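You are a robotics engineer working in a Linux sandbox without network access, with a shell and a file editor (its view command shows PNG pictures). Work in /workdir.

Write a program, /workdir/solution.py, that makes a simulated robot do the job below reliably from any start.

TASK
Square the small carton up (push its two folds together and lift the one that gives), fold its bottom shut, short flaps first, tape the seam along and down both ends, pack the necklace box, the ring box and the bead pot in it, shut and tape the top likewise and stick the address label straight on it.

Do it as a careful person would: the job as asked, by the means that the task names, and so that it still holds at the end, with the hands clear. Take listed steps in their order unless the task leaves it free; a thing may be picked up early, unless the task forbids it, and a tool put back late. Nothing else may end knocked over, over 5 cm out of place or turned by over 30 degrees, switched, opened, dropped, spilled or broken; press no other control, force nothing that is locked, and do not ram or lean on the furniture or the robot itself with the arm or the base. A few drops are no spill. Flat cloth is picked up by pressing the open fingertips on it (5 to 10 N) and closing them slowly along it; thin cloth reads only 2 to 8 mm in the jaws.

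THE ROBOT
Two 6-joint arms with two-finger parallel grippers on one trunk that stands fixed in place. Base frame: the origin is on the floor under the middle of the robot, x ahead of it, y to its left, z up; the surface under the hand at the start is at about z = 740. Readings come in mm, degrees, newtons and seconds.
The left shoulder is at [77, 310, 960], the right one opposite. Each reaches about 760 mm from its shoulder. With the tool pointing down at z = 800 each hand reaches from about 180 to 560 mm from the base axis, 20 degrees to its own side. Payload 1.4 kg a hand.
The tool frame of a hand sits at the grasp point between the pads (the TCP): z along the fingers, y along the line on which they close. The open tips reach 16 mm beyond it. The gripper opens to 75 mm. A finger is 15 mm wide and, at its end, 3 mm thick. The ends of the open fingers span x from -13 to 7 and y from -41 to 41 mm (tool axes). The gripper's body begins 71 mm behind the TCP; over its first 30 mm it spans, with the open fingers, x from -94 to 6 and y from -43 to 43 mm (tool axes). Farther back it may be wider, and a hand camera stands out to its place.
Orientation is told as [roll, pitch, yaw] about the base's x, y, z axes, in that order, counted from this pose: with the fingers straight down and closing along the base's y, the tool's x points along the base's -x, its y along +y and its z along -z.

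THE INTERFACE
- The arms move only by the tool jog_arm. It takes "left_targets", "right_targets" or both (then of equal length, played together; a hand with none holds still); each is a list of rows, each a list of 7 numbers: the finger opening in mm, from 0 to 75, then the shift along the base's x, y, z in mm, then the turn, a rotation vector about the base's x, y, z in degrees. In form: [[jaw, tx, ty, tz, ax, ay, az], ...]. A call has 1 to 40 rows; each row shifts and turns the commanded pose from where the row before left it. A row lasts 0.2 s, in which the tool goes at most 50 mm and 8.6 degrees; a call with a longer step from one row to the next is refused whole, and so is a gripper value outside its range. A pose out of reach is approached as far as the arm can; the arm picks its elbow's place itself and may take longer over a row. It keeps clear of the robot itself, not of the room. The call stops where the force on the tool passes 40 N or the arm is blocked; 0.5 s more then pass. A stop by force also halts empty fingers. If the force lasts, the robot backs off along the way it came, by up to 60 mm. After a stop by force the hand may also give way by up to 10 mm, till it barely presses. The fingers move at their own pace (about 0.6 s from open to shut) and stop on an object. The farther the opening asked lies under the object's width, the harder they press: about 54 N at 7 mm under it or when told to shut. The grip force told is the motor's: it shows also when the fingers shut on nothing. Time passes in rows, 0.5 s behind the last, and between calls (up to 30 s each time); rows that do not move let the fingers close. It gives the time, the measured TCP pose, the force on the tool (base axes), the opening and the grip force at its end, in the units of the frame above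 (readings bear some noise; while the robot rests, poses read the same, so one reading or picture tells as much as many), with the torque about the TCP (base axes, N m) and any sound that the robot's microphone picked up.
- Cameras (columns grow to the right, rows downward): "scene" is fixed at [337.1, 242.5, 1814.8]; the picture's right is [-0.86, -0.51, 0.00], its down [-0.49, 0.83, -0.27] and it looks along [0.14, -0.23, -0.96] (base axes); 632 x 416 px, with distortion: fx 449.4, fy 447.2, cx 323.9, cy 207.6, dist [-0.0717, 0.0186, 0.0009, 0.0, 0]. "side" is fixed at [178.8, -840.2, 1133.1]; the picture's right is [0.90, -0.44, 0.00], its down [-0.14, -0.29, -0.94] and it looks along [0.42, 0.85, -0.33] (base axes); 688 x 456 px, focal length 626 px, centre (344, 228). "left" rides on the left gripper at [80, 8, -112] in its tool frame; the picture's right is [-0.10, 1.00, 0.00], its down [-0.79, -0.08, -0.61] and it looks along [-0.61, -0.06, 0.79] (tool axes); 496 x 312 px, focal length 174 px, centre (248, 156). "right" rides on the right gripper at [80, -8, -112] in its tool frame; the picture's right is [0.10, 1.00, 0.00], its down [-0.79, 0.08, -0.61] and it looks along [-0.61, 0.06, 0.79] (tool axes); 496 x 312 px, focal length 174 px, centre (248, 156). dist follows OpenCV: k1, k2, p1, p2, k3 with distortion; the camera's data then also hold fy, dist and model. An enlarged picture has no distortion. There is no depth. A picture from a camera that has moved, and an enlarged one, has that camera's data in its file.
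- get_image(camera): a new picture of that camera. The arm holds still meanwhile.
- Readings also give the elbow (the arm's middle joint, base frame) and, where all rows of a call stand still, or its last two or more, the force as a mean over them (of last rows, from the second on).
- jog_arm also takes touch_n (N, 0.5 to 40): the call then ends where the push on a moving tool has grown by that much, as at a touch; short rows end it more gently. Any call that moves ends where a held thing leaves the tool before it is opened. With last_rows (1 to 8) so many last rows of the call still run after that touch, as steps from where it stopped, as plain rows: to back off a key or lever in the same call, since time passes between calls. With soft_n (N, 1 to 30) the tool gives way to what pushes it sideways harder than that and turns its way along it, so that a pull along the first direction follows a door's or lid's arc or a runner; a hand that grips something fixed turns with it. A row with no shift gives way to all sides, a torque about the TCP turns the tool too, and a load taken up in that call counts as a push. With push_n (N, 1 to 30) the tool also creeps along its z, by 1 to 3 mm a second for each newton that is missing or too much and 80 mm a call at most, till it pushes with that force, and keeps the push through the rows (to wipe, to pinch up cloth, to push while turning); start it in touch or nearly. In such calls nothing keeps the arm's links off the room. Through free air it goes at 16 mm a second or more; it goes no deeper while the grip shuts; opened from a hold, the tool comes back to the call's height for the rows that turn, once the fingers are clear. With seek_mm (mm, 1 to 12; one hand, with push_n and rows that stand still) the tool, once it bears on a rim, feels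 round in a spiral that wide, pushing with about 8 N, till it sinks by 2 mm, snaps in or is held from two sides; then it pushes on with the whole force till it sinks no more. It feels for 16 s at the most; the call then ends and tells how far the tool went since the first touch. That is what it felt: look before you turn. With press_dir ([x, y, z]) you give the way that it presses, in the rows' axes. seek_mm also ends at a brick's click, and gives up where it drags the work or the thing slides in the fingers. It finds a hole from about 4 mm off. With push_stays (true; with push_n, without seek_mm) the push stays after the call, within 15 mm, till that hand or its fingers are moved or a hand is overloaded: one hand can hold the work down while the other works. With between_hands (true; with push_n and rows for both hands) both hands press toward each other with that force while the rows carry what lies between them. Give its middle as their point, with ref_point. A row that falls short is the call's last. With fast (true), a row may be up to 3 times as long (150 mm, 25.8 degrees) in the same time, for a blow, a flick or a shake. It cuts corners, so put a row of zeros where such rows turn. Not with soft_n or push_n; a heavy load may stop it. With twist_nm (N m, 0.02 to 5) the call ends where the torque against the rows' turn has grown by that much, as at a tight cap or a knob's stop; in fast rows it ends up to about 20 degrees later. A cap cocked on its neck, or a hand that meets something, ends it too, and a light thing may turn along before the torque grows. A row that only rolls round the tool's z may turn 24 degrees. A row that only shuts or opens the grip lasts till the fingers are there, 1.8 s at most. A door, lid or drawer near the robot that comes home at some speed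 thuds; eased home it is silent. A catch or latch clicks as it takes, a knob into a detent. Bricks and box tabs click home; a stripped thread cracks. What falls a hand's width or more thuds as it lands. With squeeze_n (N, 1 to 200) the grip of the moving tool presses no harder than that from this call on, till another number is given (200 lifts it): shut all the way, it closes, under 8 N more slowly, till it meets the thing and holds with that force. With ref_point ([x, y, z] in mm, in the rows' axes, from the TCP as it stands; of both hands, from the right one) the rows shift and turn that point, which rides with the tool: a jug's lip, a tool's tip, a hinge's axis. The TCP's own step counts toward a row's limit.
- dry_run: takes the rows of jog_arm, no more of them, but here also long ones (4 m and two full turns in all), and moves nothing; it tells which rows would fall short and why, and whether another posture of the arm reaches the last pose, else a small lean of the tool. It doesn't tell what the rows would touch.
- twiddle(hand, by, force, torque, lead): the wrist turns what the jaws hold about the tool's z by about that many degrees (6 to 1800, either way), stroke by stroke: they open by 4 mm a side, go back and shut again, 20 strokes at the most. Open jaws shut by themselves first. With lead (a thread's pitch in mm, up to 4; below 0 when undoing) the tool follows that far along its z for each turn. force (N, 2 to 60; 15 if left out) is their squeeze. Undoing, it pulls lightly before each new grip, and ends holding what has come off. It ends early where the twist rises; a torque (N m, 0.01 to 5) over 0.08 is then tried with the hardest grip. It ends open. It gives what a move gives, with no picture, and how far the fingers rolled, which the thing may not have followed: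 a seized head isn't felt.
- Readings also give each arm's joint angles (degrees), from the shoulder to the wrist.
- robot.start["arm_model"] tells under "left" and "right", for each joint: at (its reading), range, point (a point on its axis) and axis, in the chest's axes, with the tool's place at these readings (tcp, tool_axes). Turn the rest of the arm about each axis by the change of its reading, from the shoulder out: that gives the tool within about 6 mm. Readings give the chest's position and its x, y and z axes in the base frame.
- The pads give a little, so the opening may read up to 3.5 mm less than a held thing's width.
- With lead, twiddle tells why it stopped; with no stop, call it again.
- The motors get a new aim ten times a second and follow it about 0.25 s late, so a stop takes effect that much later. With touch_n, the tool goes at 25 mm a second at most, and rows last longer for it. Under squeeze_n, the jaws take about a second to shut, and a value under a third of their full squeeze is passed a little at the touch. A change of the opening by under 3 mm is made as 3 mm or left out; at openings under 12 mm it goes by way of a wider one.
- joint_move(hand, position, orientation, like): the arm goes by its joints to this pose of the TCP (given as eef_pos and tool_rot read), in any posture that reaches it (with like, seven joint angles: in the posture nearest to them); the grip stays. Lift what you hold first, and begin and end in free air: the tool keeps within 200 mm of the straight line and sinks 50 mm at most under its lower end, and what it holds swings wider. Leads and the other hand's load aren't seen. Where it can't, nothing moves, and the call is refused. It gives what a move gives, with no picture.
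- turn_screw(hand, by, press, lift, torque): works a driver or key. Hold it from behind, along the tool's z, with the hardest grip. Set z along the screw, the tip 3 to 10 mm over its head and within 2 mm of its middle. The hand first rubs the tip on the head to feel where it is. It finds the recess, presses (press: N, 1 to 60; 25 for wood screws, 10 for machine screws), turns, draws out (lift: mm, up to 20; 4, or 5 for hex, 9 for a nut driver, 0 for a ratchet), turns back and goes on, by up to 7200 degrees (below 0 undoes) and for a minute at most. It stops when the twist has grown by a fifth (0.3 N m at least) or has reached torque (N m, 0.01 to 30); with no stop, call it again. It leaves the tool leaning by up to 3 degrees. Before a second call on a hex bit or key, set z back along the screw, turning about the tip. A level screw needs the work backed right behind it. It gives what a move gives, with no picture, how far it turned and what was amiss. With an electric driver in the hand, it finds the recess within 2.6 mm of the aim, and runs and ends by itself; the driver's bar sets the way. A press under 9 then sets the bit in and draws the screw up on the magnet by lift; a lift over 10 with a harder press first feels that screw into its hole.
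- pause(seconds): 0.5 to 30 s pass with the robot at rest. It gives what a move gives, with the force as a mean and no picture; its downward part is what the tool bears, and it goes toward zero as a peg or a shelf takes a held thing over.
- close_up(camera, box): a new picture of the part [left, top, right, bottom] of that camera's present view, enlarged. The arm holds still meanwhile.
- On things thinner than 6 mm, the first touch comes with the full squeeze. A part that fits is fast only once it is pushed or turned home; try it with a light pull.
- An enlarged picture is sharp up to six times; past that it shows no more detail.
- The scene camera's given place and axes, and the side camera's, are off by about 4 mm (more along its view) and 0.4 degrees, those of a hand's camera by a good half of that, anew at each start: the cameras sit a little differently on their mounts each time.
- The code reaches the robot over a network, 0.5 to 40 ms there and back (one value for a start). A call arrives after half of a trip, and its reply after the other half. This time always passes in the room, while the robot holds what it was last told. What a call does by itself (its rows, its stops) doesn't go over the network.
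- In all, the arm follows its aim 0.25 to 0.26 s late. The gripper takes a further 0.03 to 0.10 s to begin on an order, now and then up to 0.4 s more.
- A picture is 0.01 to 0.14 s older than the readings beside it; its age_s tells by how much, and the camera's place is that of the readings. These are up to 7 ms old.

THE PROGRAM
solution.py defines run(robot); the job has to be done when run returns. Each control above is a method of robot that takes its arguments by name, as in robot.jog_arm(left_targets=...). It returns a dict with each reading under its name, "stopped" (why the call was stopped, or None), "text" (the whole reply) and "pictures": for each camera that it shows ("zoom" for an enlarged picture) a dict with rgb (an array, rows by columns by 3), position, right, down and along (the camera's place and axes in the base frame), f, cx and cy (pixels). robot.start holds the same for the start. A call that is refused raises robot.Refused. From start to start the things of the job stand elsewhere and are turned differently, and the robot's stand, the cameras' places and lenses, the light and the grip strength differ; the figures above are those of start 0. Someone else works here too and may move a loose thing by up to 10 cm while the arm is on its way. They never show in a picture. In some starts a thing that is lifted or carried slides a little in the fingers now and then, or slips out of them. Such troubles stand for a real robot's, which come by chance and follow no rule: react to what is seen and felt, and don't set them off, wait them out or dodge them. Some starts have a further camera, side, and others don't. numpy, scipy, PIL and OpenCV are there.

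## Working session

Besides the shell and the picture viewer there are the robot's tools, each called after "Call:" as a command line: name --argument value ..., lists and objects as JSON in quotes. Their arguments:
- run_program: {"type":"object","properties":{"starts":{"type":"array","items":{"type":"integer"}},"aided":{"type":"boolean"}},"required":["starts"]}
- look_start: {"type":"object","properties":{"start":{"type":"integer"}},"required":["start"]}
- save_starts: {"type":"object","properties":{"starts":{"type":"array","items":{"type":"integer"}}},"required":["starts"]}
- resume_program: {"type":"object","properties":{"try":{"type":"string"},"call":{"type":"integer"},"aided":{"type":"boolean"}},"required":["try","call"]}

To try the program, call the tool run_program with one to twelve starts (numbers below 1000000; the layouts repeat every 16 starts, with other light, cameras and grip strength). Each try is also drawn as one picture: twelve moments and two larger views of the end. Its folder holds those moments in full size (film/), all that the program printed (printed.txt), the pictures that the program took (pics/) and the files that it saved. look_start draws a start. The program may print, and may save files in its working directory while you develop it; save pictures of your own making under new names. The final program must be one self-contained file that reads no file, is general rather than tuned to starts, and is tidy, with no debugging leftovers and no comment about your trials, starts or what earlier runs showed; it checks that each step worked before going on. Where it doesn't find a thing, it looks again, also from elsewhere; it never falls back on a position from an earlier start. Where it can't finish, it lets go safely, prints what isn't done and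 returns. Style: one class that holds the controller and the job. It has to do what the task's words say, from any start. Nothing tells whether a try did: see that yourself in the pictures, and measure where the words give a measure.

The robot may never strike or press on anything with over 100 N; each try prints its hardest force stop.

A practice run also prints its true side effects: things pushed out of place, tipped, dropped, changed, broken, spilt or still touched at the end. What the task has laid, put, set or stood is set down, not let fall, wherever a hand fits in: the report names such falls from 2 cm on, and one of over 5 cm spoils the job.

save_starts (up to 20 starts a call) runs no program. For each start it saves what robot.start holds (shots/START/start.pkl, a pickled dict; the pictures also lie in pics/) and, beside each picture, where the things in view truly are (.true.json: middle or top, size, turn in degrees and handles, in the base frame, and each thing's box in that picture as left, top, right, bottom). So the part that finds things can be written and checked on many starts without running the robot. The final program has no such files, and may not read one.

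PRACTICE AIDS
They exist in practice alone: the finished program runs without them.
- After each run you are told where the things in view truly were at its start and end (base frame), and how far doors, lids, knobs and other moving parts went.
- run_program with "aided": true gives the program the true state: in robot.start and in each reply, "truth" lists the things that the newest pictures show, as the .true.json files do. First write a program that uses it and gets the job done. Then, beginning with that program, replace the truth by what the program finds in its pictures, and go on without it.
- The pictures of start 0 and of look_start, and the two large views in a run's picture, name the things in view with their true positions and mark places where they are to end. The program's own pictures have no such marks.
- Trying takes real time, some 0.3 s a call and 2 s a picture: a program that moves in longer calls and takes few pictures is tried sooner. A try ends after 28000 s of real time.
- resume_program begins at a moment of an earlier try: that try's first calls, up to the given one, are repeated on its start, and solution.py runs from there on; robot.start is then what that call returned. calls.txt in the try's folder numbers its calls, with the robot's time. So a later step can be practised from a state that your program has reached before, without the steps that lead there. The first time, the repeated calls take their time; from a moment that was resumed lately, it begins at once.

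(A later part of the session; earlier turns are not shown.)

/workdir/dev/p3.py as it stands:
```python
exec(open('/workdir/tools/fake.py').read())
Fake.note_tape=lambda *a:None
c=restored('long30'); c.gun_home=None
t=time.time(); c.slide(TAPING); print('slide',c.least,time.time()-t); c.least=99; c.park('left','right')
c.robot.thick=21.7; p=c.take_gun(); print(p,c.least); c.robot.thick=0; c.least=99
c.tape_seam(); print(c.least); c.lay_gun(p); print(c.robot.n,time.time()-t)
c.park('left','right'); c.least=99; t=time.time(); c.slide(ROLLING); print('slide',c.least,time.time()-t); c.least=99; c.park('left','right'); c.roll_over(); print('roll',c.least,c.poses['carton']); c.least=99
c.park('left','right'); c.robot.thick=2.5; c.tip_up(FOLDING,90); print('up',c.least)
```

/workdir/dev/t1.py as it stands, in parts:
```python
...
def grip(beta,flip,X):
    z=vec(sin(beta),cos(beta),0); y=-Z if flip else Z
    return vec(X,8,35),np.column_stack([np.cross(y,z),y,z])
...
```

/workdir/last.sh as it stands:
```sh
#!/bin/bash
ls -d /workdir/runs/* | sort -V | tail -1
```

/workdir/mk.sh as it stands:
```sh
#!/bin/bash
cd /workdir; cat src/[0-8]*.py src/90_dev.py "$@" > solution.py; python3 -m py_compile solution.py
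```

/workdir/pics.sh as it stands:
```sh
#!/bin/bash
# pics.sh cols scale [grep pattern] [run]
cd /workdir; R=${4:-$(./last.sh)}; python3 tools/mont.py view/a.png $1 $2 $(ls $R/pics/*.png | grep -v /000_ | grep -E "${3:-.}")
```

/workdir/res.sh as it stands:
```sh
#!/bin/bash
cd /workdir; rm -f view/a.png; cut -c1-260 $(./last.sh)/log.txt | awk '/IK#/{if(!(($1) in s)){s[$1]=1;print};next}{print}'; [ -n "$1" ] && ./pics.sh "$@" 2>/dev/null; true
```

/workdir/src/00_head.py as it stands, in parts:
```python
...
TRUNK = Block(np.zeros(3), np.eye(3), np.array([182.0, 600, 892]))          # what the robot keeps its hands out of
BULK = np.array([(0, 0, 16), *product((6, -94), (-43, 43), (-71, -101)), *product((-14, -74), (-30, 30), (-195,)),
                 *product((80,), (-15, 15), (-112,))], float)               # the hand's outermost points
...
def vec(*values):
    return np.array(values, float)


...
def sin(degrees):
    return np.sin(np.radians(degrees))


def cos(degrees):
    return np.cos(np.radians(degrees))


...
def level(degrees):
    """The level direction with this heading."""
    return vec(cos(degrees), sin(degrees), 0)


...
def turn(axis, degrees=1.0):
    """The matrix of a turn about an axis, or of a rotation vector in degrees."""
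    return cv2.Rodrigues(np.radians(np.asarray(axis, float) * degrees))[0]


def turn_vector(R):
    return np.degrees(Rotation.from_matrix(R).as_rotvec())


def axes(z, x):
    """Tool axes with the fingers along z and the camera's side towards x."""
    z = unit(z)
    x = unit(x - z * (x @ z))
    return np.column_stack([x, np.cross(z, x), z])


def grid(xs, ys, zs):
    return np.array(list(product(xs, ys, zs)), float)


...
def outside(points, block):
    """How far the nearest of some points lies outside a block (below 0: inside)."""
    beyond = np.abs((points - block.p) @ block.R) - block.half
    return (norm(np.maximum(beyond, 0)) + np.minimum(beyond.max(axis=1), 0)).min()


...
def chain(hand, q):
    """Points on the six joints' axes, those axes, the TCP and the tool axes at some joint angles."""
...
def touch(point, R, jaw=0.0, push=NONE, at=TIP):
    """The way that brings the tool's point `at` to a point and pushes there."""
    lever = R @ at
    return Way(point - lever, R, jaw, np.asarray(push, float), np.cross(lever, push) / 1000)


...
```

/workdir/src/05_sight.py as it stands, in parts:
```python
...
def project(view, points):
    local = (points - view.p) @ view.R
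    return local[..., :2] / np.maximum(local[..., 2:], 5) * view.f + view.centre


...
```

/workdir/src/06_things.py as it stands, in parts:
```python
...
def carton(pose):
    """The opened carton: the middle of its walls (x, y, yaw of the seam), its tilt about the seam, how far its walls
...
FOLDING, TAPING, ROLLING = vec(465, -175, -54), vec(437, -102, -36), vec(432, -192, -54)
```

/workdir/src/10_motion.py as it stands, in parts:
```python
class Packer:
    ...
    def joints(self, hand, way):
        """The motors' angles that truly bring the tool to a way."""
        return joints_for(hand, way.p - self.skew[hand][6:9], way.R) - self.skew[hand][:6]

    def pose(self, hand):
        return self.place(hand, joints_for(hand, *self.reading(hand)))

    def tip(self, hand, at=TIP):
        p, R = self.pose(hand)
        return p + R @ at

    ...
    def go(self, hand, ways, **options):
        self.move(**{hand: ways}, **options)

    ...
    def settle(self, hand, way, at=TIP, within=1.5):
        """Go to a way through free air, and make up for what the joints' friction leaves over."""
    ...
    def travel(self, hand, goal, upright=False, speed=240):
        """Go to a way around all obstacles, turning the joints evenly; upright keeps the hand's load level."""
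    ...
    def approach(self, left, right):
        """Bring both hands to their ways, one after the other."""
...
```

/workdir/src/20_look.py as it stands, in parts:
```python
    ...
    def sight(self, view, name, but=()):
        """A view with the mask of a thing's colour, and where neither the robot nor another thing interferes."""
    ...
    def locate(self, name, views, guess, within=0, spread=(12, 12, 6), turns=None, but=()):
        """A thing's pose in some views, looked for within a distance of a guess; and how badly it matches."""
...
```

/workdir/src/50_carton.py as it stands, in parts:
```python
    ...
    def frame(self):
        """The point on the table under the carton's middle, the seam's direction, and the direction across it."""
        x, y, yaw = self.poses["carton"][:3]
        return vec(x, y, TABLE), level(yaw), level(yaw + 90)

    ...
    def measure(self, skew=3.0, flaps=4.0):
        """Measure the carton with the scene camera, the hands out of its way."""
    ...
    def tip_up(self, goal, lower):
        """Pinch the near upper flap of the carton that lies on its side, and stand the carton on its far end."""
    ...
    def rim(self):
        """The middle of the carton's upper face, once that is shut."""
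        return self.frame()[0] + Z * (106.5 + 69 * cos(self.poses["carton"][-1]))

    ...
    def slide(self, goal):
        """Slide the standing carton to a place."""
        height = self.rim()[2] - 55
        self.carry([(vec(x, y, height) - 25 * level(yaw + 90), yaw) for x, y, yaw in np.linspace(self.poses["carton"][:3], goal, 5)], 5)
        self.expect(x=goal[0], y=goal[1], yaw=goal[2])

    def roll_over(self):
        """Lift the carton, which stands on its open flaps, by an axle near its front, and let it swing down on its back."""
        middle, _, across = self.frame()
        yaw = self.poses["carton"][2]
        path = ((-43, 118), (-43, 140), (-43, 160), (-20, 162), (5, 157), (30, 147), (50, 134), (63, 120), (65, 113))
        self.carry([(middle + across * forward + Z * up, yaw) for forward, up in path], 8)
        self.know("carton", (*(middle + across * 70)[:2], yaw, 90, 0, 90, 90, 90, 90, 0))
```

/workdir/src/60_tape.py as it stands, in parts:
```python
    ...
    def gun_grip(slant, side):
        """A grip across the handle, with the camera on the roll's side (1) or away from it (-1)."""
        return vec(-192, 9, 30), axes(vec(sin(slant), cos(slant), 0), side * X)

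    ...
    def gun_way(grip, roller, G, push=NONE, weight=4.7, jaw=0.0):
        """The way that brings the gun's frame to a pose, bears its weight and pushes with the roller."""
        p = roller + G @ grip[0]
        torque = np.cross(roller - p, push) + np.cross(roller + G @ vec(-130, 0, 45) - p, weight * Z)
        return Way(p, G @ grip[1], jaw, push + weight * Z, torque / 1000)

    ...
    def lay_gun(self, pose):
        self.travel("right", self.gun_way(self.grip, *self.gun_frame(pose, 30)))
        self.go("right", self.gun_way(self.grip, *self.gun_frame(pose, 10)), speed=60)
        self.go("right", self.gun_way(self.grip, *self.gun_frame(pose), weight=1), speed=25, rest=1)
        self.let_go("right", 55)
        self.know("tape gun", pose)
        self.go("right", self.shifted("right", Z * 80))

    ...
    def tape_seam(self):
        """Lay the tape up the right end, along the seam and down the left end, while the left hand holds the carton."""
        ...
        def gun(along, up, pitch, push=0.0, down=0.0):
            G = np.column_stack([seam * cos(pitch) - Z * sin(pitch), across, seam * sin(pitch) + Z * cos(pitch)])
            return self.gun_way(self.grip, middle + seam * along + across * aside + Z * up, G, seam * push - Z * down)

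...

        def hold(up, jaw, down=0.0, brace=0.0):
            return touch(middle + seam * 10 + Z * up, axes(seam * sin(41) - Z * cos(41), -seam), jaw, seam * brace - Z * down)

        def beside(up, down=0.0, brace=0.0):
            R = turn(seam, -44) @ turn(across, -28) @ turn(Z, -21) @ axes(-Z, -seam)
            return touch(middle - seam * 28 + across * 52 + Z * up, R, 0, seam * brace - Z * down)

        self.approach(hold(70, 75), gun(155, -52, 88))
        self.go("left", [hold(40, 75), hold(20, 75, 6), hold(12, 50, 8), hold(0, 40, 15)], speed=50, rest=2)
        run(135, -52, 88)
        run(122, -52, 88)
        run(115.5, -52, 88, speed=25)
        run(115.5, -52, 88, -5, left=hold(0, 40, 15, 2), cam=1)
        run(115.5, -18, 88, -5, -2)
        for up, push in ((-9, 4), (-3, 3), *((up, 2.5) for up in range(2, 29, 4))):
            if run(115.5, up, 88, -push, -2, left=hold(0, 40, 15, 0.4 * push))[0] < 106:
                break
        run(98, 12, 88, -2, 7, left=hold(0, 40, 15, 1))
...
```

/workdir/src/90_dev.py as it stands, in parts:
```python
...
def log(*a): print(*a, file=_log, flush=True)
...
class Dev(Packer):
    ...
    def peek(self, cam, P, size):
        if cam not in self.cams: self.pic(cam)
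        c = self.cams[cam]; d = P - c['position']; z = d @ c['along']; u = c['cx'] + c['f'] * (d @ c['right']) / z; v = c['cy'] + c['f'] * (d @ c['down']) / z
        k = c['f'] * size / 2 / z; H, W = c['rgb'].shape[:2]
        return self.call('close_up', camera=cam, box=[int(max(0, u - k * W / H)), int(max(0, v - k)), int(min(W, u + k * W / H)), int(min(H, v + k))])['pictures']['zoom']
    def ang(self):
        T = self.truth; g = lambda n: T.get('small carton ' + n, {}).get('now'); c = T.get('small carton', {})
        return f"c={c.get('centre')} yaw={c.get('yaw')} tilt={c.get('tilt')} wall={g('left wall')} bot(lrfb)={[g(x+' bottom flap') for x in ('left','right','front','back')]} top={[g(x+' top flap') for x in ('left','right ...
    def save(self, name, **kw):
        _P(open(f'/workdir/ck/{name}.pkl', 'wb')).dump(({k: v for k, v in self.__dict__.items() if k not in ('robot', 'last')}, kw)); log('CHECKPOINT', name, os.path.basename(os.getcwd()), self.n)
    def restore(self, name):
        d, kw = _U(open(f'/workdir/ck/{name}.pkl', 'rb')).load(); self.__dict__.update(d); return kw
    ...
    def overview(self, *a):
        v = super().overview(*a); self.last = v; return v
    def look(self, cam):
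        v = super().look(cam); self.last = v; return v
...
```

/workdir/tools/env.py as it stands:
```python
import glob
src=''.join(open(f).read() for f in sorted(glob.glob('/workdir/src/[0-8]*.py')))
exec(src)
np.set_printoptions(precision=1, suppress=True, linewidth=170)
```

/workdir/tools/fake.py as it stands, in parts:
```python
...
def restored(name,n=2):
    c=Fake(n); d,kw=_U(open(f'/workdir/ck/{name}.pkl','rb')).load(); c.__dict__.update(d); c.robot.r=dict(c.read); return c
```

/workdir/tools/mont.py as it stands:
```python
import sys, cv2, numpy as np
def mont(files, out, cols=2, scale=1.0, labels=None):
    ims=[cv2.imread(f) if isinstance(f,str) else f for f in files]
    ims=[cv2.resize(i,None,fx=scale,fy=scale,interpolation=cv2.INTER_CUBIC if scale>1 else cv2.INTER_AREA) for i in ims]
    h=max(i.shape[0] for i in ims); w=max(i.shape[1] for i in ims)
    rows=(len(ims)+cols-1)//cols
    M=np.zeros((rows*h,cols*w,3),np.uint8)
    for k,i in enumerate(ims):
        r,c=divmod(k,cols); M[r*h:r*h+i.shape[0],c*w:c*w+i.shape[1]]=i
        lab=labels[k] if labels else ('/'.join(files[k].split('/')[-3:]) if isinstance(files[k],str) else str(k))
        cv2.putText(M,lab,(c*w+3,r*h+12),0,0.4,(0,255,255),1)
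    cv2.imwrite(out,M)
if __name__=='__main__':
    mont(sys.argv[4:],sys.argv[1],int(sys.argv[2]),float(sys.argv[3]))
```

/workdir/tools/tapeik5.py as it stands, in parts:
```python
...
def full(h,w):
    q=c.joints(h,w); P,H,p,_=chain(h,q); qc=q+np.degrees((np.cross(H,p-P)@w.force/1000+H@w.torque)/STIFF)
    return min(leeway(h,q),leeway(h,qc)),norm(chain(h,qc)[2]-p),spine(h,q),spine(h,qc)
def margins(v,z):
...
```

View /workdir/view/a.png

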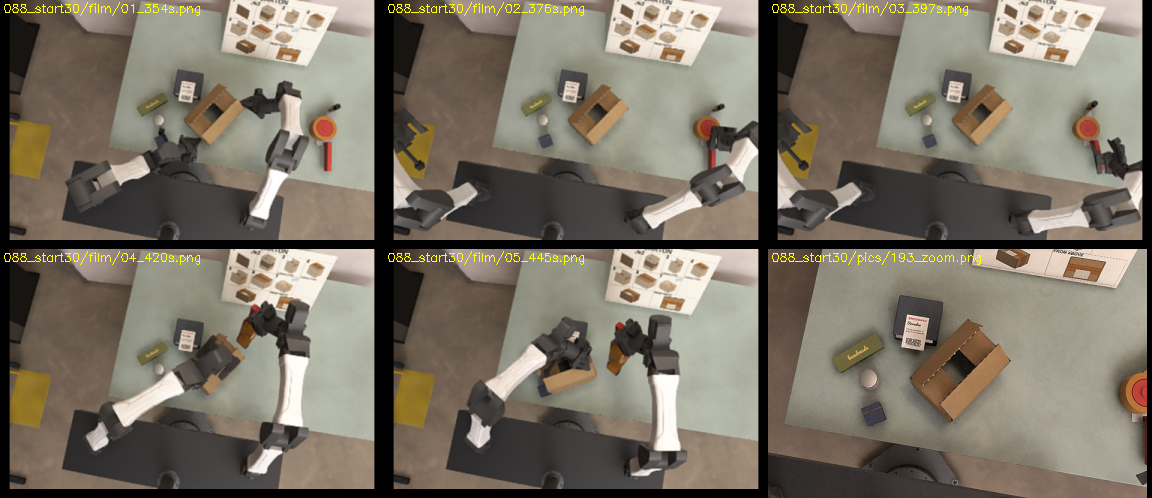

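```bash
cd /workdir; python3 - <<'E'
import cv2,numpy as np,glob
f=sorted(glob.glob('runs/088_start30/film/*.png')); ims=[cv2.imread(f[k]) for k in (3,4)]; print(ims[0].shape)
cv2.imwrite('view/a.png',np.hstack([cv2.resize(i[100:280,240:470],None,fx=3,fy=3,interpolation=cv2.INTER_CUBIC) for i in ims]))
E
```

```text
(400, 640, 3)
```

View /workdir/view/a.png

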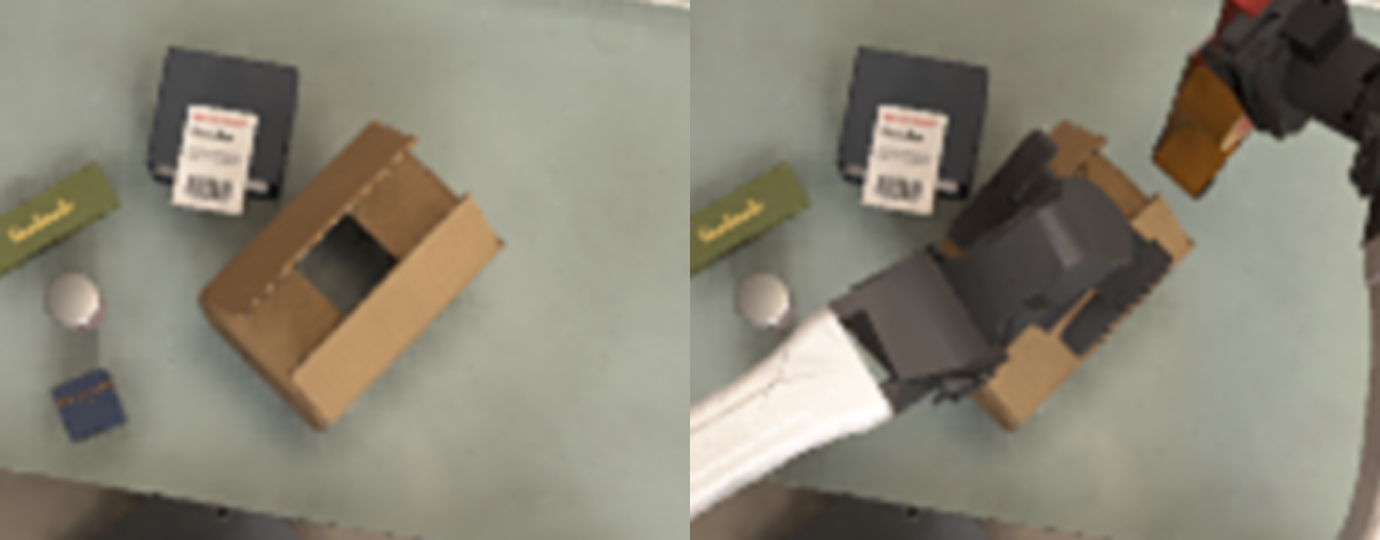

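```bash
cd /workdir; cat > dev/e41.py <<'E'
def main(c,n):
    c.restore('gun'+n)
    middle, seam, across = c.rim(), *c.frame()[1:]
    def hold(up, jaw, down=0.0, brace=0.0):
        return touch(middle + seam * 10 + Z * up, axes(seam * sin(41) - Z * cos(41), -seam), jaw, seam * brace - Z * down)
    def rel(tag):
        d=c.tip('left')-middle; log(tag,vec(d@seam,d@across,d[2]))
    c.travel('left',hold(70,75)); rel('hover'); v=c.look('left'); log(c.ang())
    o=c.overview(middle,620); log(c.locate('carton',[o],c.poses['carton'],0,(12,12,5,0,0,0,0,0,0,0)),c.poses['carton'], c.sight(o,'carton')[2].mean())
    pickle.dump((tuple(v),tuple(o),dict(c.poses)),open('hover.pkl','wb'))
    log(c.settle('left',hold(62,75))); rel('settled'); v=c.look('left')
    im=c.cams['left']['rgb'][:,:,::-1].copy(); im=cv2.resize(im,None,fx=2,fy=2)
    for part in carton(c.poses['carton']): cv2.polylines(im,[cv2.convexHull((2*project(v,part)).astype(np.int32))],True,(0,255,0),1)
    for q in c.pose('left')[0]+grid((0,),(-37.5,37.5),(16,))@c.pose('left')[1].T: cv2.circle(im,tuple((2*project(v,q)).astype(int)),3,(0,0,255),-1)
    cv2.imwrite('/workdir/view/a.png',im)
E
./mk.sh dev/e41.py
```

```text
(no output)
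```

Call:
resume_program --try "088_start30" --call 177 --aided true

```text
start 30: the program ran to its end; ended at 415 s after 7 calls; force stops 0; side effects: order gun is still touched; picture: runs/089_start30/film.png
truly, at the start (base frame, mm): small carton middle [424.0, -192.0, 742.0], turned -79.0 degrees; necklace box middle [420.0, 10.0, 753.0], turned -94.0 degrees; small carton inside top [380.0, -200.0, 813.0], turned -79.0 degrees; ring box middle [277.0, -38.0, 758.0], turned -146.0 degrees; bead pot middle [398.0, 134.0, 767.0], turned 72.0 degrees; address label middle [538.0, 30.0, 815.0], turned -90.0 degrees; small carton front bottom flap middle [339.0, -208.0, 742.0], turned to 0.0 degrees (shut 90.0, open 0.0); small carton left bottom flap middle [337.0, -178.0, 748.0], turned to 0.0 degrees (shut 90.0, open 0.0); small carton back bottom flap middle [365.0, -345.0, 751.0], turned to 0.0 degrees (shut 90.0, open 0.0); small carton right bottom flap middle [375.0, -374.0, 744.0], turned to -0.0 degrees (shut 90.0, open 0.0); small carton left wall middle [418.0, -162.0, 748.0], turned to 2.0 degrees (shut 90.0, open 0.0); small carton back wall middle [450.0, -329.0, 751.0], turned to 178.0 degrees (shut 90.0, open 0.0); small carton right wall middle [456.0, -359.0, 744.0], turned to 2.0 degrees (shut 90.0, open 0.0); small carton left top flap middle [499.0, -147.0, 748.0], turned to 0.0 degrees (shut 90.0, open 0.0); small carton front top flap middle [509.0, -176.0, 742.0], turned to 0.0 degrees (shut 90.0, open 0.0); small carton back top flap middle [535.0, -313.0, 751.0], turned to 0.0 degrees (shut 90.0, open 0.0)
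truly, at the end (base frame, mm): small carton middle [401.0, -159.0, 861.0], turned -35.0 degrees; necklace box middle [468.0, 181.0, 753.0], turned -49.0 degrees; small carton inside top [442.0, -100.0, 906.0], turned -35.0 degrees; ring box middle [309.0, 106.0, 758.0], turned -148.0 degrees; bead pot middle [398.0, 134.0, 767.0], turned 72.0 degrees; address label middle [538.0, 30.0, 815.0], turned -90.0 degrees; small carton front bottom flap middle [415.0, -140.0, 939.0], turned to 40.8 degrees (shut 90.0, open 0.0); small carton back bottom flap middle [472.0, -61.0, 940.0], turned to 39.5 degrees (shut 90.0, open 0.0); red tape gun middle [454.0, -605.0, 800.0], turned 19.0 degrees; small carton right bottom flap middle [498.0, -138.0, 910.0], turned to 86.7 degrees (shut 90.0, open 0.0); small carton left bottom flap middle [388.0, -64.0, 910.0], turned to 86.8 degrees (shut 90.0, open 0.0); small carton back wall middle [485.0, -42.0, 861.0], turned to 91.0 degrees (shut 90.0, open 0.0); small carton right wall middle [527.0, -159.0, 861.0], turned to 89.0 degrees (shut 90.0, open 0.0); small carton left wall middle [360.0, -43.0, 861.0], turned to 89.0 degrees (shut 90.0, open 0.0); small carton front top flap middle [402.0, -159.0, 775.0], turned to 0.3 degrees (shut 90.0, open 0.0); small carton back top flap middle [485.0, -43.0, 775.0], turned to 1.0 degrees (shut 90.0, open 0.0)
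truly, parts that move: small carton front bottom flap turns from 90 (shut) to 0 (open) degrees: 0 at the start, 0 to 40.9 on the way, 40.8 at the end; small carton left bottom flap turns from 90 (shut) to 0 (open) degrees: 0 at the start, 0 to 86.9 on the way, 86.8 at the end; small carton back bottom flap turns from 90 (shut) to 0 (open) degrees: 0 at the start, 0 to 39.5 on the way, 39.5 at the end; small carton right bottom flap turns from 90 (shut) to 0 (open) degrees: -0 at the start, -0 to 86.7 on the way, 86.7 at the end; small carton left wall turns from 90 (shut) to 0 (open) degrees: 2 at the start, 2 to 89 on the way, 89 at the end; small carton back wall turns from 90 (shut) to 0 (open) degrees: 178 at the start, 91 to 178 on the way, 91 at the end; small carton right wall turns from 90 (shut) to 0 (open) degrees: 2 at the start, 2 to 89 on the way, 89 at the end; small carton left top flap turns from 90 (shut) to 0 (open) degrees: 0 at the start, 0 to 1.4 on the way, 1.4 at the end
```

```bash
cd /workdir; cat $(./last.sh)/log.txt
```

```text
hover [ 8.5 -1.1 70.6]
c=[401.0, -159.0, 861.0] yaw=-35.0 tilt=90 wall=88.9 bot(lrfb)=[86.9, 86.5, 40.8, 35.9] top=[1.4, -0.0, 0.2, 0.8]
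(array([ 436.8, -103.4,  -35.2,    0. ,   -1.9,   78.9,   93.9,   42.6,   36.4,    0. ]), 1.0) [ 438.4 -106.1  -35.3    0.    -1.9   78.9   93.9   42.6   36.4    0. ] 0.3483185908189721
[ 2.3  1.2 -2.3]
settled [11.3  0.2 68.1]
```

View /workdir/view/a.png

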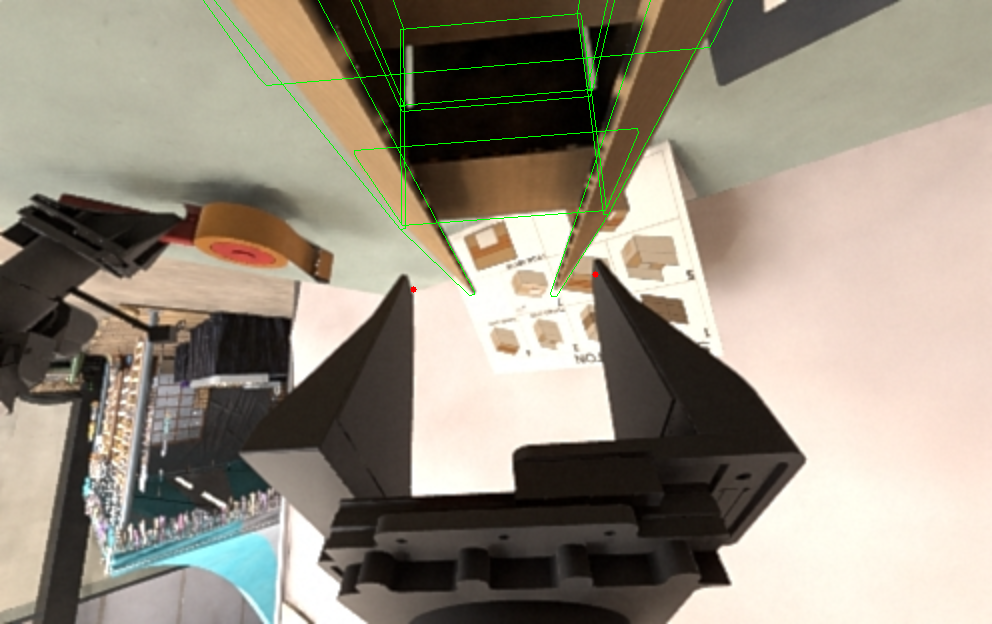

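```bash
cd /workdir; python3 - <<'E'
p='src/60_tape.py'; s=open(p).read()
s=s.replace('''        def hold(up, jaw, down=0.0, brace=0.0):
            return touch(middle + seam * 10 + Z * up, axes(seam * sin(41) - Z * cos(41), -seam), jaw, seam * brace - Z * down)
''','''        def hold(up, jaw, down=0.0, brace=0.0, off=0.0, lean=0.0):
            R = turn(seam, -lean) @ axes(seam * sin(41) - Z * cos(41), -seam)
            return touch(middle + seam * 10 + across * off + Z * up, R, jaw, seam * brace - Z * down)
''')
s=s.replace('''        self.approach(hold(70, 75), gun(155, -52, 88))
        self.go("left", [hold(40, 75), hold(20, 75, 6), hold(12, 50, 8), hold(0, 40, 15)], speed=50, rest=2)
''','''        self.approach(hold(85, 75, off=11, lean=14), gun(155, -52, 88))
        self.go("left", [hold(59, 75, off=11, lean=14), hold(59, 75, lean=14), hold(46, 75),      # one finger outside each flap
                         hold(20, 75, 6), hold(12, 50, 8), hold(0, 40, 15)], speed=50, rest=2)
''')
open(p,'w').write(s)
E
python3 dev/p3.py
cat > dev/e42.py <<'E'
def main(c,n):
    p=c.restore('gun'+n)['p']
    c.tape_seam(); c.lay_gun(p); assert c.measure(2,10)<.15; c.save('taped'+n)
    c.slide(ROLLING); assert c.measure(1,1)<.15; c.save('rolling'+n)
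    c.roll_over(); c.peek('side',c.frame()[0]+Z*80,450); log(c.ang()); assert c.measure(1,1)<.15; c.save('lying'+n)
    c.tip_up(FOLDING,90); c.peek('side',c.frame()[0]+Z*80,450); c.measure(1,3); c.save('upright'+n)
E
./mk.sh dev/e42.py
```

```text
slide 7.096659968911254 3.623764991760254
[ 433.8 -604.8   19.2] 8.843499852460923
16.30712199428126
58 9.261680841445923
slide 7.096659968911254 7.312744617462158
roll 14.49960791153515 [ 488.6 -150.9  -54.    90.     0.    90.    90.    90.    90.     0. ]
up 8.322004198854984
```

Call:
resume_program --try "088_start30" --call 177 --aided true

```text
start 30: the program ran to its end; ended at 607 s after 74 calls; force stops 0; side effects: none; picture: runs/090_start30/film.png
truly, at the start (base frame, mm): small carton middle [424.0, -192.0, 742.0], turned -79.0 degrees; necklace box middle [420.0, 10.0, 753.0], turned -94.0 degrees; small carton inside top [380.0, -200.0, 813.0], turned -79.0 degrees; ring box middle [277.0, -38.0, 758.0], turned -146.0 degrees; bead pot middle [398.0, 134.0, 767.0], turned 72.0 degrees; address label middle [538.0, 30.0, 815.0], turned -90.0 degrees; small carton front bottom flap middle [339.0, -208.0, 742.0], turned to 0.0 degrees (shut 90.0, open 0.0); small carton left bottom flap middle [337.0, -178.0, 748.0], turned to 0.0 degrees (shut 90.0, open 0.0); small carton back bottom flap middle [365.0, -345.0, 751.0], turned to 0.0 degrees (shut 90.0, open 0.0); small carton right bottom flap middle [375.0, -374.0, 744.0], turned to -0.0 degrees (shut 90.0, open 0.0); small carton left wall middle [418.0, -162.0, 748.0], turned to 2.0 degrees (shut 90.0, open 0.0); small carton back wall middle [450.0, -329.0, 751.0], turned to 178.0 degrees (shut 90.0, open 0.0); small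 carton right wall middle [456.0, -359.0, 744.0], turned to 2.0 degrees (shut 90.0, open 0.0); small carton left top flap middle [499.0, -147.0, 748.0], turned to 0.0 degrees (shut 90.0, open 0.0); small carton front top flap middle [509.0, -176.0, 742.0], turned to 0.0 degrees (shut 90.0, open 0.0); small carton back top flap middle [535.0, -313.0, 751.0], turned to 0.0 degrees (shut 90.0, open 0.0)
truly, at the end (base frame, mm): small carton middle [528.0, -125.0, 792.0], turned -54.0 degrees; necklace box middle [468.0, 181.0, 753.0], turned -49.0 degrees; small carton inside top [471.0, -168.0, 748.0], turned -54.0 degrees; ring box middle [309.0, 106.0, 758.0], turned -148.0 degrees; bead pot middle [398.0, 134.0, 767.0], turned 72.0 degrees; address label middle [538.0, 30.0, 815.0], turned -90.0 degrees; red tape gun middle [451.0, -603.0, 769.0], turned 25.0 degrees; small carton back top flap middle [414.0, -212.0, 879.0], turned to 1.0 degrees (shut 90.0, open 0.0); small carton back wall middle [414.0, -212.0, 792.0], turned to 90.8 degrees (shut 90.0, open 0.0); small carton right top flap middle [532.0, -250.0, 875.0], turned to 0.5 degrees (shut 90.0, open 0.0)
truly, parts that move: small carton front bottom flap turns from 90 (shut) to 0 (open) degrees: 0 at the start, 0 to 90.4 on the way, 90.2 at the end; small carton left bottom flap turns from 90 (shut) to 0 (open) degrees: 0 at the start, 0 to 90 on the way, 89.9 at the end; small carton back bottom flap turns from 90 (shut) to 0 (open) degrees: 0 at the start, 0 to 90.3 on the way, 90.2 at the end; small carton right bottom flap turns from 90 (shut) to 0 (open) degrees: -0 at the start, -0 to 90 on the way, 89.9 at the end; small carton left wall turns from 90 (shut) to 0 (open) degrees: 2 at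 the start, 2 to 89.3 on the way, 89.2 at the end; small carton back wall turns from 90 (shut) to 0 (open) degrees: 178 at the start, 90.7 to 178 on the way, 90.8 at the end; small carton right wall turns from 90 (shut) to 0 (open) degrees: 2 at the start, 2 to 89.3 on the way, 89.2 at the end; small carton left top flap turns from 90 (shut) to 0 (open) degrees: 0 at the start, 0 to 1.4 on the way, 0.7 at the end
```

```bash
cd /workdir; ./res.sh 4 0.56 zoom
```

```text
#181 (135, -52, 88) -0.8 [137.    2.  -49.7] F [-3.5 -1.4 -1.1] 
#182 (122, -52, 88) -1.3 [124.1   1.1 -50.6] F [-1.3 -0.6 -1.8] 
#183 (115.5, -52, 88) -2.0 [120.    1.8 -50.3] F [-4.6 -2.  -3.3] 
#185 (115.5, -52, 88, -5) -2.7 [115.6   1.8 -49.3] F [-7.3 -1.8 -2.5] c=[401.0, -160.0, 861.0] yaw=-35.0 bot(lrfb)=[90.0, 90.0, 90.3, 90.3]
#186 (115.5, -18, 88, -5, -2) -4.6 [115.7   4.8  -6.8] F [-3.3 -0.  -0.3] 
#187 (115.5, -9, 88, -4, -2) -8.3 [107.7   9.2  10.8] F [-2.1  0.4 -2. ] 
#188 (115.5, -3, 88, -3, -2) -9.8 [87.6  3.8 14.2] F [-0.1  0.4 -2.2] 
#189 (98, 12, 88, -2, 7) -8.2 [68.9 -4.1 12.1] F [-3.1 -1.3 -9.4] 
#191 (64, 12, 88, -2, 8) -4.0 [ 38.9 -10.5  11.9] F [-2.1  0.4 -9.7] c=[401.0, -160.0, 861.0] yaw=-35.0 bot(lrfb)=[90.0, 90.0, 90.4, 90.3]
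#194 (30, 12, 79, -2, 9) -2.3 [ 6.2 -4.2 12.2] F [ 1.6  2.5 -8.5] 
#195 (0, 12, 70, -2, 9) -3.4 [-17.6   2.9  13. ] F [ -1.1  -0.8 -10.7] 
   !#196 heard: rip
#196 (-30, 12, 59, -2, 9) -5.7 [-42.7   5.7  14.2] F [ -0.5   0.  -12.6] 
   !#197 heard: rip
#197 (-55, 12, 50, -2, 9) -8.4 [-69.2   6.8  14.1] F [ -0.9   0.2 -10.9] 
#199 (-70, 12, 36, -1.5, 7) -10.0 [-82.7   4.8  14.8] F [  0.8  -0.6 -10.8] c=[401.0, -160.0, 861.0] yaw=-35.0 bot(lrfb)=[90.0, 90.0, 90.3, 90.3]
#200 (-78, 12, 36, -1.5, 6) -10.0 [-87.    2.9  14.9] F [-1.  -0.1 -6.1] 
#201 (-83, 12, 36, -1.5, 6) -10.0 [-91.3   1.8  14.8] F [-0.8  0.6 -6.5] 
#202 (-88, 12, 36, -1.5, 6) -10.0 [-96.2   1.3  14.6] F [-1.1  0.8 -7.6] 
#203 (-93, 12, 36, -1.5, 4.5) -10.0 [-100.8   -0.    15.3] F [-0.4 -0.1 -4.2] 
#204 (-98, 12, 36, -1.5, 4.5) -10.0 [-123.5    0.4  -10.9] F [-0.9 -0.5 -0.7] 
#205 (-115.5, -16, 36, 1.5, 1.5) -5.2 [-114.4  -11.9  -18.1] F [ 1.   0.6 -1.5] 
#206 (-115.5, -18, 36, 6.5, 1.5) -0.3 [-109.8  -12.4  -18.9] F [ 5.   1.1 -0.7] 
#208 (-115.5, -52, 36, 6.5, 1.5) 2.1 [-110.2   -6.1  -50.5] F [ 5.6 -1.  -2.2] c=[401.0, -160.0, 861.0] yaw=-35.0 bot(lrfb)=[90.0, 90.0, 90.3, 90.3]
#209 (-115.5, -52, 46, 5, 1.5) 3.5 [-109.4   -3.5  -56.2] F [ 5.1 -1.1 -1.3] 
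   !#210 heard: snap
#210 (-115.5, -52, 55, 5, 1.5) 2.8 [-110.7    1.9  -51.4] F [ 5.6 -0.2  0. ] 
#211 (-115.5, -52, 55) 0.7 [-115.5    5.3  -49.9] F [-0.2 -0.1 -1.1] 
#213 (-145, -52, 55) -1.2 [-144.3    4.7  -48.2] F [-0.7  0.8 -0.4] c=[401.0, -160.0, 861.0] yaw=-35.0 bot(lrfb)=[90.0, 90.0, 90.3, 90.3]
#222 m02 seen [ 439.  -107.7  -35.3    0.    -2.7   90.    90.    90.    90.     0. ] | true [0. 0. 0.] 0 [0. 0. 0.] wall=89.3 bot(lrfb)=[90.0, 90.0, 90.3, 90.3] top=[1.3, -0.0, 0.4, 0.8]
CHECKPOINT taped30 090_start30 222
#231 m03 seen [ 424.8 -196.7  -53.6    0.    -1.4   90.    90.    90.    90.     0. ] | true [ 423.9 -196.7  861.2] -53.9 [-0.  0. -1.] wall=89.3 bot(lrfb)=[90.0, 90.0, 90.3, 90.3] top=[1.3, -0.0, 1.4, 0.8]
CHECKPOINT rolling30 090_start30 231
c=[497.0, -141.0, 885.0] yaw=-51.0 tilt=180 wall=89.2 bot(lrfb)=[89.9, 89.9, 90.2, 90.2] top=[0.7, 0.5, 1.2, 0.7]
#241 m00 seen [ 492.6 -147.7  -50.9   90.    -2.4   90.    90.    90.3   90.     0. ] | true [ 492.  -148.3  813.3] -51.0 [-0.8 -0.6 -0. ] wall=89.2 bot(lrfb)=[89.9, 89.9, 90.2, 90.2] top=[0.7, 0.5, 1.2, 0.7]
CHECKPOINT lying30 090_start30 241
#251 m02 seen [ 467.9 -176.3  -53.8    0.     0.6   -0.     3.8    2.8   -2.7   90. ] | true [ 465.2 -175.5  792.2] -53.5 [ 0. -0.  1.] wall=89.2 bot(lrfb)=[89.9, 89.9, 90.2, 90.2] top=[0.7, 0.5, -4.4, 1.0]
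CHECKPOINT upright30 090_start30 251
```

View /workdir/view/a.png

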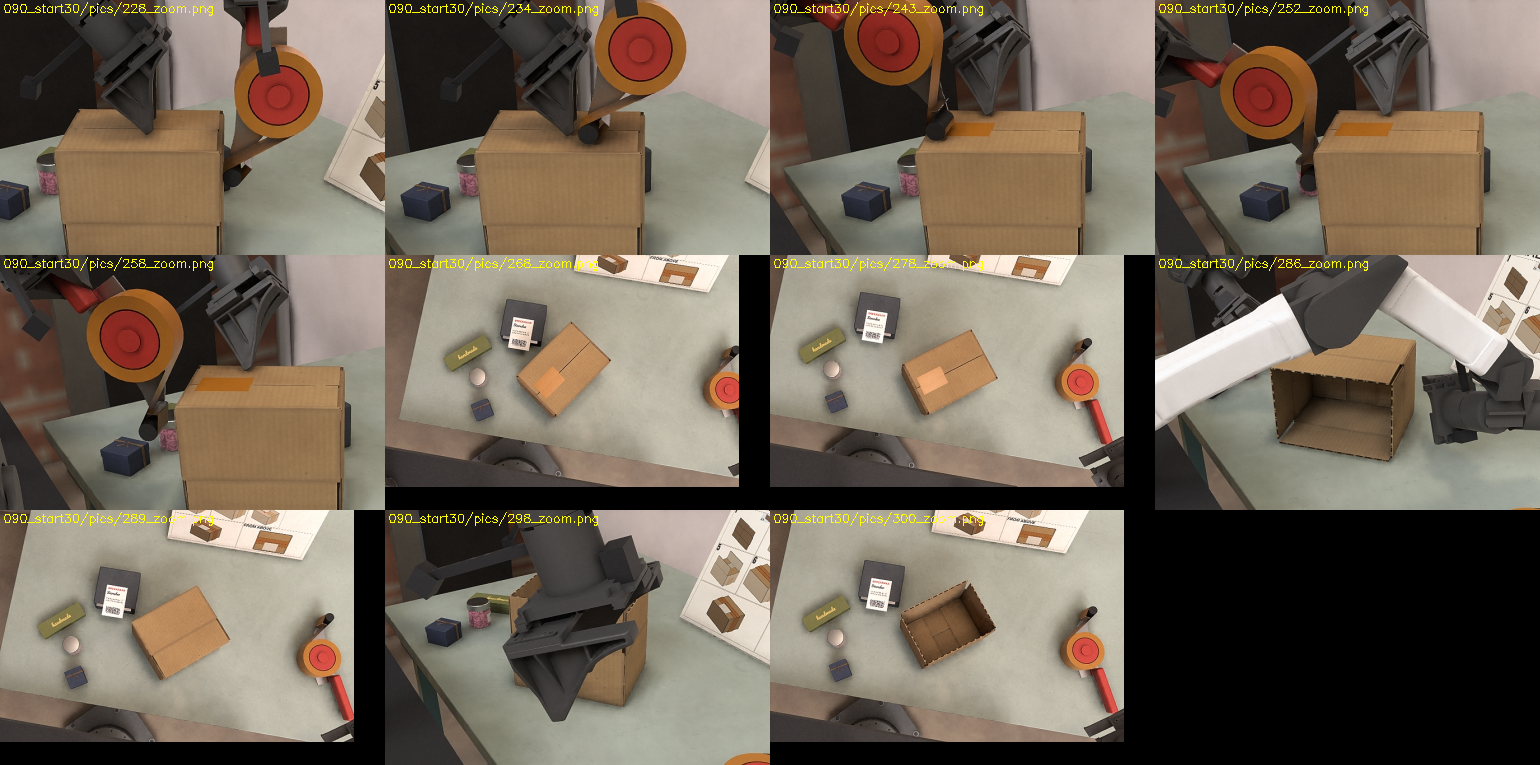

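```bash
cd /workdir; python3 - <<'E'
import cv2,numpy as np
L=[('087_start30/pics/220_zoom',(330,200)),('087_start30/pics/225_zoom',(330,200)),('090_start30/pics/228_zoom',(330,200)),('090_start30/pics/234_zoom',(280,120)),('090_start30/pics/252_zoom',(170,200)),('090_start30/pics/258_zoom',(170,200))]
ims=[cv2.resize(cv2.imread(f'runs/{n}.png')[y:y+180,x:x+220],None,fx=2.2,fy=2.2,interpolation=cv2.INTER_CUBIC) for n,(x,y) in L]
cv2.imwrite('view/a.png',np.vstack([np.hstack(ims[:3]),np.hstack(ims[3:])]))
E
cat > /tmp/t.py <<'E'
import sys; sys.argv=['x']; __name__='lib'; exec(open('/workdir/tools/tapeik5.py').read())
for z in (915,847):
  middle=vec(437,-102,z); seam=level(-36); across=level(54)
  for sl in (24,32):
    out=[]
    for pitch in (88,95,100,105,110,120):
        G = np.column_stack([seam * cos(pitch) - Z * sin(pitch), across, seam * sin(pitch) + Z * cos(pitch)])
        out.append([round(float(full('right',c.gun_way(c.gun_grip(sl,1), middle + seam * al + Z * -52, G, seam * F))[0])) for al,F in ((150,0),(115,-5))])
    print(z,sl,out)
E
python3 /tmp/t.py
```

```text
915 24 [[25, 31], [19, 26], [13, 22], [6, 17], [-6, 12], [-6, -6]]
915 32 [[19, 25], [10, 18], [-7, 13], [-6, 4], [-6, -6], [-6, -6]]
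847 24 [[32, 36], [26, 31], [22, 27], [16, 24], [10, 20], [-6, 8]]
847 32 [[27, 32], [20, 27], [14, 22], [5, 17], [-6, 10], [-6, -6]]
```

View /workdir/view/a.png

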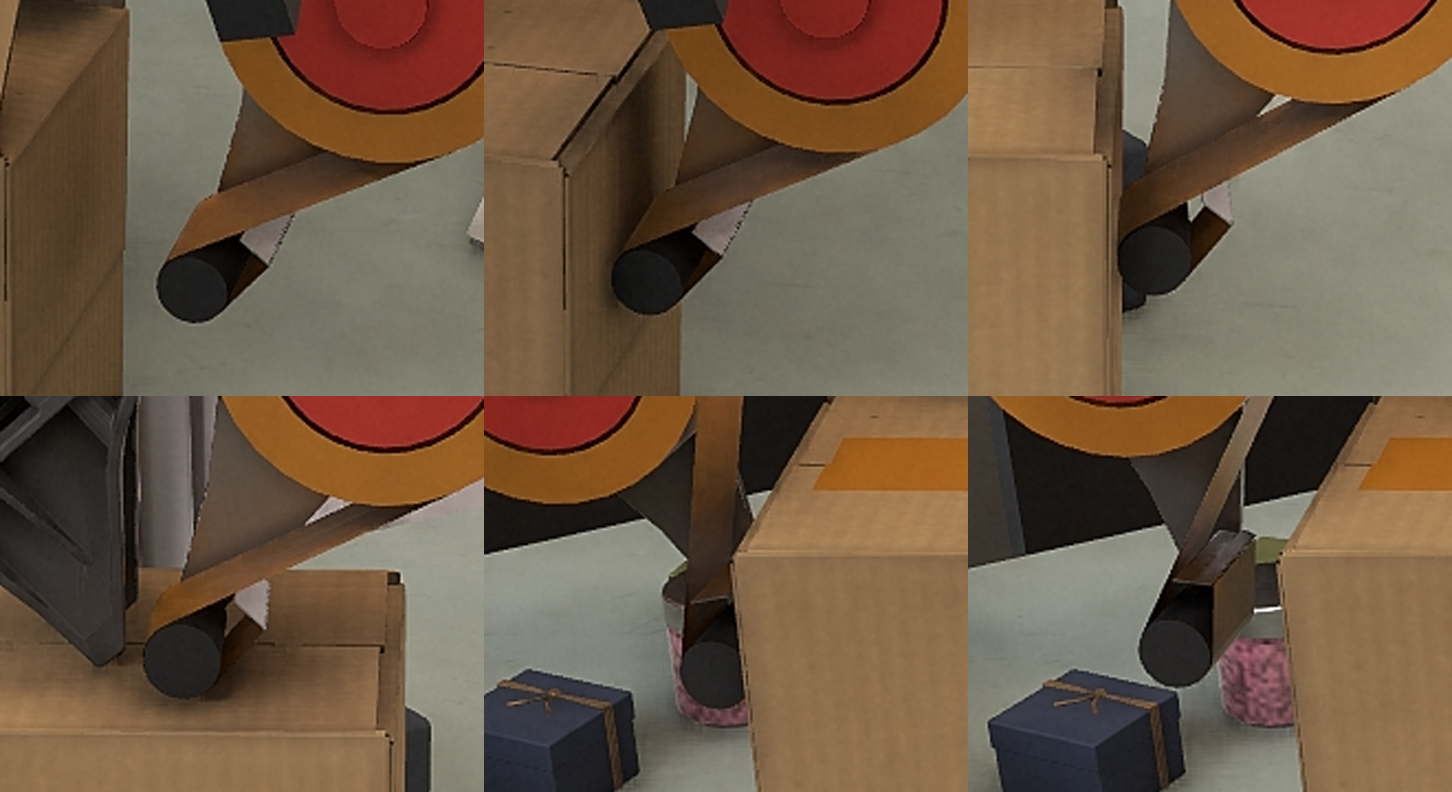

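```bash
cd /workdir; grep -h "red tape gun" runs/087_start30/log.txt | cut -c1-700; python3 - <<'E'
import pickle
exec(open('/workdir/tools/fake.py').read())
for n in ('gun30','taped30'):
    c=restored(n); print(c.truth['red tape gun']); print(c.grip[0], turn_vector(c.grip[1]@c.gun_grip(32,1)[1].T), c.skew['right'])
E
grep -n "truth\|true" old/* 2>/dev/null | head -3; cat runs/090_start30/pics/228_zoom.json
```

```text
gun [ 436.4 -617.6    4.2] (array([ 438.3, -619.4,  769. ]), np.float64(4.489781061673227)) {'name': 'red tape gun', 'centre': [448.0, -613.0, 769.0], 'size': [307.0, 125.0, 58.0], 'yaw': 5.0, 'tilt': 0, 'foot_top_z': [740.0, 798.0], 'handles': [[357.0, -638.0, 769.0]], 'n': 156}
(array([ 439.4, -610.4,  797. ]), np.float64(19.489781061673227)) {'name': 'red tape gun', 'centre': [449.0, -604.0, 797.0], 'size': [307.0, 125.0, 58.0], 'yaw': 20.0, 'tilt': 0, 'foot_top_z': [767.0, 826.0], 'handles': [[367.0, -653.0, 797.0]], 'n': 177}
{'name': 'red tape gun', 'centre': [454.0, -605.0, 799.0], 'size': [307.0, 125.0, 58.0], 'yaw': 19.0, 'tilt': 6, 'foot_top_z': [756.0, 843.0], 'handles': [[372.0, -652.0, 790.0]], 'n': 177}
[-191.3    1.6   27. ] [-0.6  0.3 -0.3] [ 0.1 -0.2 -0.2 -0.1 -0.3 -1.8 -9.1 -7.4 -0.6  2.  -1.   1.8]
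{'name': 'red tape gun', 'centre': [451.0, -603.0, 769.0], 'size': [307.0, 125.0, 58.0], 'yaw': 25.0, 'tilt': 0, 'foot_top_z': [740.0, 798.0], 'handles': [[374.0, -658.0, 769.0]], 'n': 222}
[-191.3    1.6   27. ] [-0.6  0.3 -0.3] [ 0.1 -0.2 -0.2 -0.1 -0.3 -1.8 -9.1 -7.4 -0.6  2.  -1.   1.8]
{"position": [38.9, -868.4, 1252.8], "right": [0.8286, -0.5599, 0.0], "down": [-0.2616, -0.3871, -0.8842], "along": [0.495, 0.7326, -0.4672], "f": 1258.9, "cx": 381.7, "cy": 367.1, "age_s": 0.029}
```

```bash
cd /workdir; cat > /tmp/t.py <<'E'
import sys; sys.argv=['x']; __name__='lib'; exec(open('/workdir/tools/tapeik5.py').read())
for st in ((437,-102,-36),(455,-106,-37),(468,-112,-38)):
 for z in (847,):
  middle=vec(*st[:2],z); seam=level(st[2]); across=level(st[2]+90)
  for sl in (15,20):
    out=[]
    for al,up,pitch,F,D in ((150,-52,95,0,0),(-70,12,36,-1.5,7),(-108,12,36,-1.5,6),(-115,-16,36,6,1.5),(-115,-52,36,6,1.5),(-115,-52,42,6,1.5),(-115,-52,55,5,1.5),(-145,-52,55,0,0)):
        G = np.column_stack([seam * cos(pitch) - Z * sin(pitch), across, seam * sin(pitch) + Z * cos(pitch)]); w=c.gun_way(c.gun_grip(sl,1), middle + seam * al + Z * up, G, seam * F-Z*D)
        out.append(round(float(full('right',w)[0])))
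        if up==-52 and pitch==36: q=c.joints('right',w); P,_,p,R=chain('right',q); k=(q.round(),outside(p+BULK@R.T,TRUNK).round(),(p+BULK@R.T)[np.argmin([outside(x[None],TRUNK) for x in p+BULK@R.T])].round())
    print(st,z,sl,out,k,{k:round(float(v),1) for k,v in margins(vec(*st,41.5,-28.5,28.5,44.5,-21,sl,36),z).items()})
E
python3 /tmp/t.py
```

```text
(437, -102, -36) 847 15 [30, 24, 23, 14, 2, 7, 18, 12] (array([ 83.,  13., 151., -63., 131., -47.]), np.float64(5.0), array([187., -68., 892.])) {'R': 0.2, 'Hs': 3.1, 'Hlag': 1.3, 'Hgap': 3.0, 'Hcl': 1.5, 'Ss': 3.6, 'Slag': 1.9, 'Scl': 1.6, 'Sgap': 3.7, 'Sarm': 2.9, 'feed': 1.9}
(437, -102, -36) 847 20 [29, 25, 25, 17, 3, 7, 19, 16] (array([ 84.,  12., 147., -53., 135., -44.]), np.float64(6.0), array([177., -66., 898.])) {'R': 0.2, 'Hs': 3.1, 'Hlag': 1.3, 'Hgap': 3.1, 'Hcl': 1.5, 'Ss': 3.6, 'Slag': 1.9, 'Scl': 1.6, 'Sgap': 3.5, 'Sarm': 2.9, 'feed': 1.9}
(455, -106, -37) 847 15 [30, 26, 24, 17, 6, 13, 24, 17] (array([ 79.,  14., 150., -63., 128., -48.]), np.float64(14.0), array([188.,  19., 905.])) {'R': 0.6, 'Hs': 2.7, 'Hlag': 1.2, 'Hgap': 3.0, 'Hcl': 1.5, 'Ss': 3.0, 'Slag': 1.8, 'Scl': 1.6, 'Sgap': 3.3, 'Sarm': 2.8, 'feed': 1.5}
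(455, -106, -37) 847 20 [26, 28, 26, 18, 6, 12, 24, 18] (array([ 80.,  13., 146., -53., 132., -45.]), np.float64(15.0), array([196., -65., 898.])) {'R': 0.7, 'Hs': 2.7, 'Hlag': 1.2, 'Hgap': 3.1, 'Hcl': 1.5, 'Ss': 3.0, 'Slag': 1.8, 'Scl': 1.6, 'Sgap': 3.1, 'Sarm': 2.8, 'feed': 1.5}
(468, -112, -38) 847 15 [28, 27, 27, 21, 7, 15, 26, 21] (array([ 76.,  15., 150., -63., 126., -49.]), np.float64(17.0), array([181.,  -2., 909.])) {'R': 0.7, 'Hs': 2.3, 'Hlag': 1.0, 'Hgap': 3.0, 'Hcl': 1.5, 'Ss': 2.5, 'Slag': 1.8, 'Scl': 1.6, 'Sgap': 2.9, 'Sarm': 2.7, 'feed': 1.5}
(468, -112, -38) 847 20 [25, 31, 27, 20, 9, 16, 28, 21] (array([ 77.,  13., 146., -54., 131., -46.]), np.float64(22.0), array([176.,   4., 914.])) {'R': 1.0, 'Hs': 2.3, 'Hlag': 1.0, 'Hgap': 3.1, 'Hcl': 1.5, 'Ss': 2.5, 'Slag': 1.8, 'Scl': 1.6, 'Sgap': 2.8, 'Sarm': 2.7, 'feed': 1.5}
```

```bash
cd /workdir; python3 tools/mont.py view/a.png 2 1.4 runs/087_start30/pics/{210,216}_right.png runs/088_start30/pics/{211,217}_right.png
```

```text
(no output)
```

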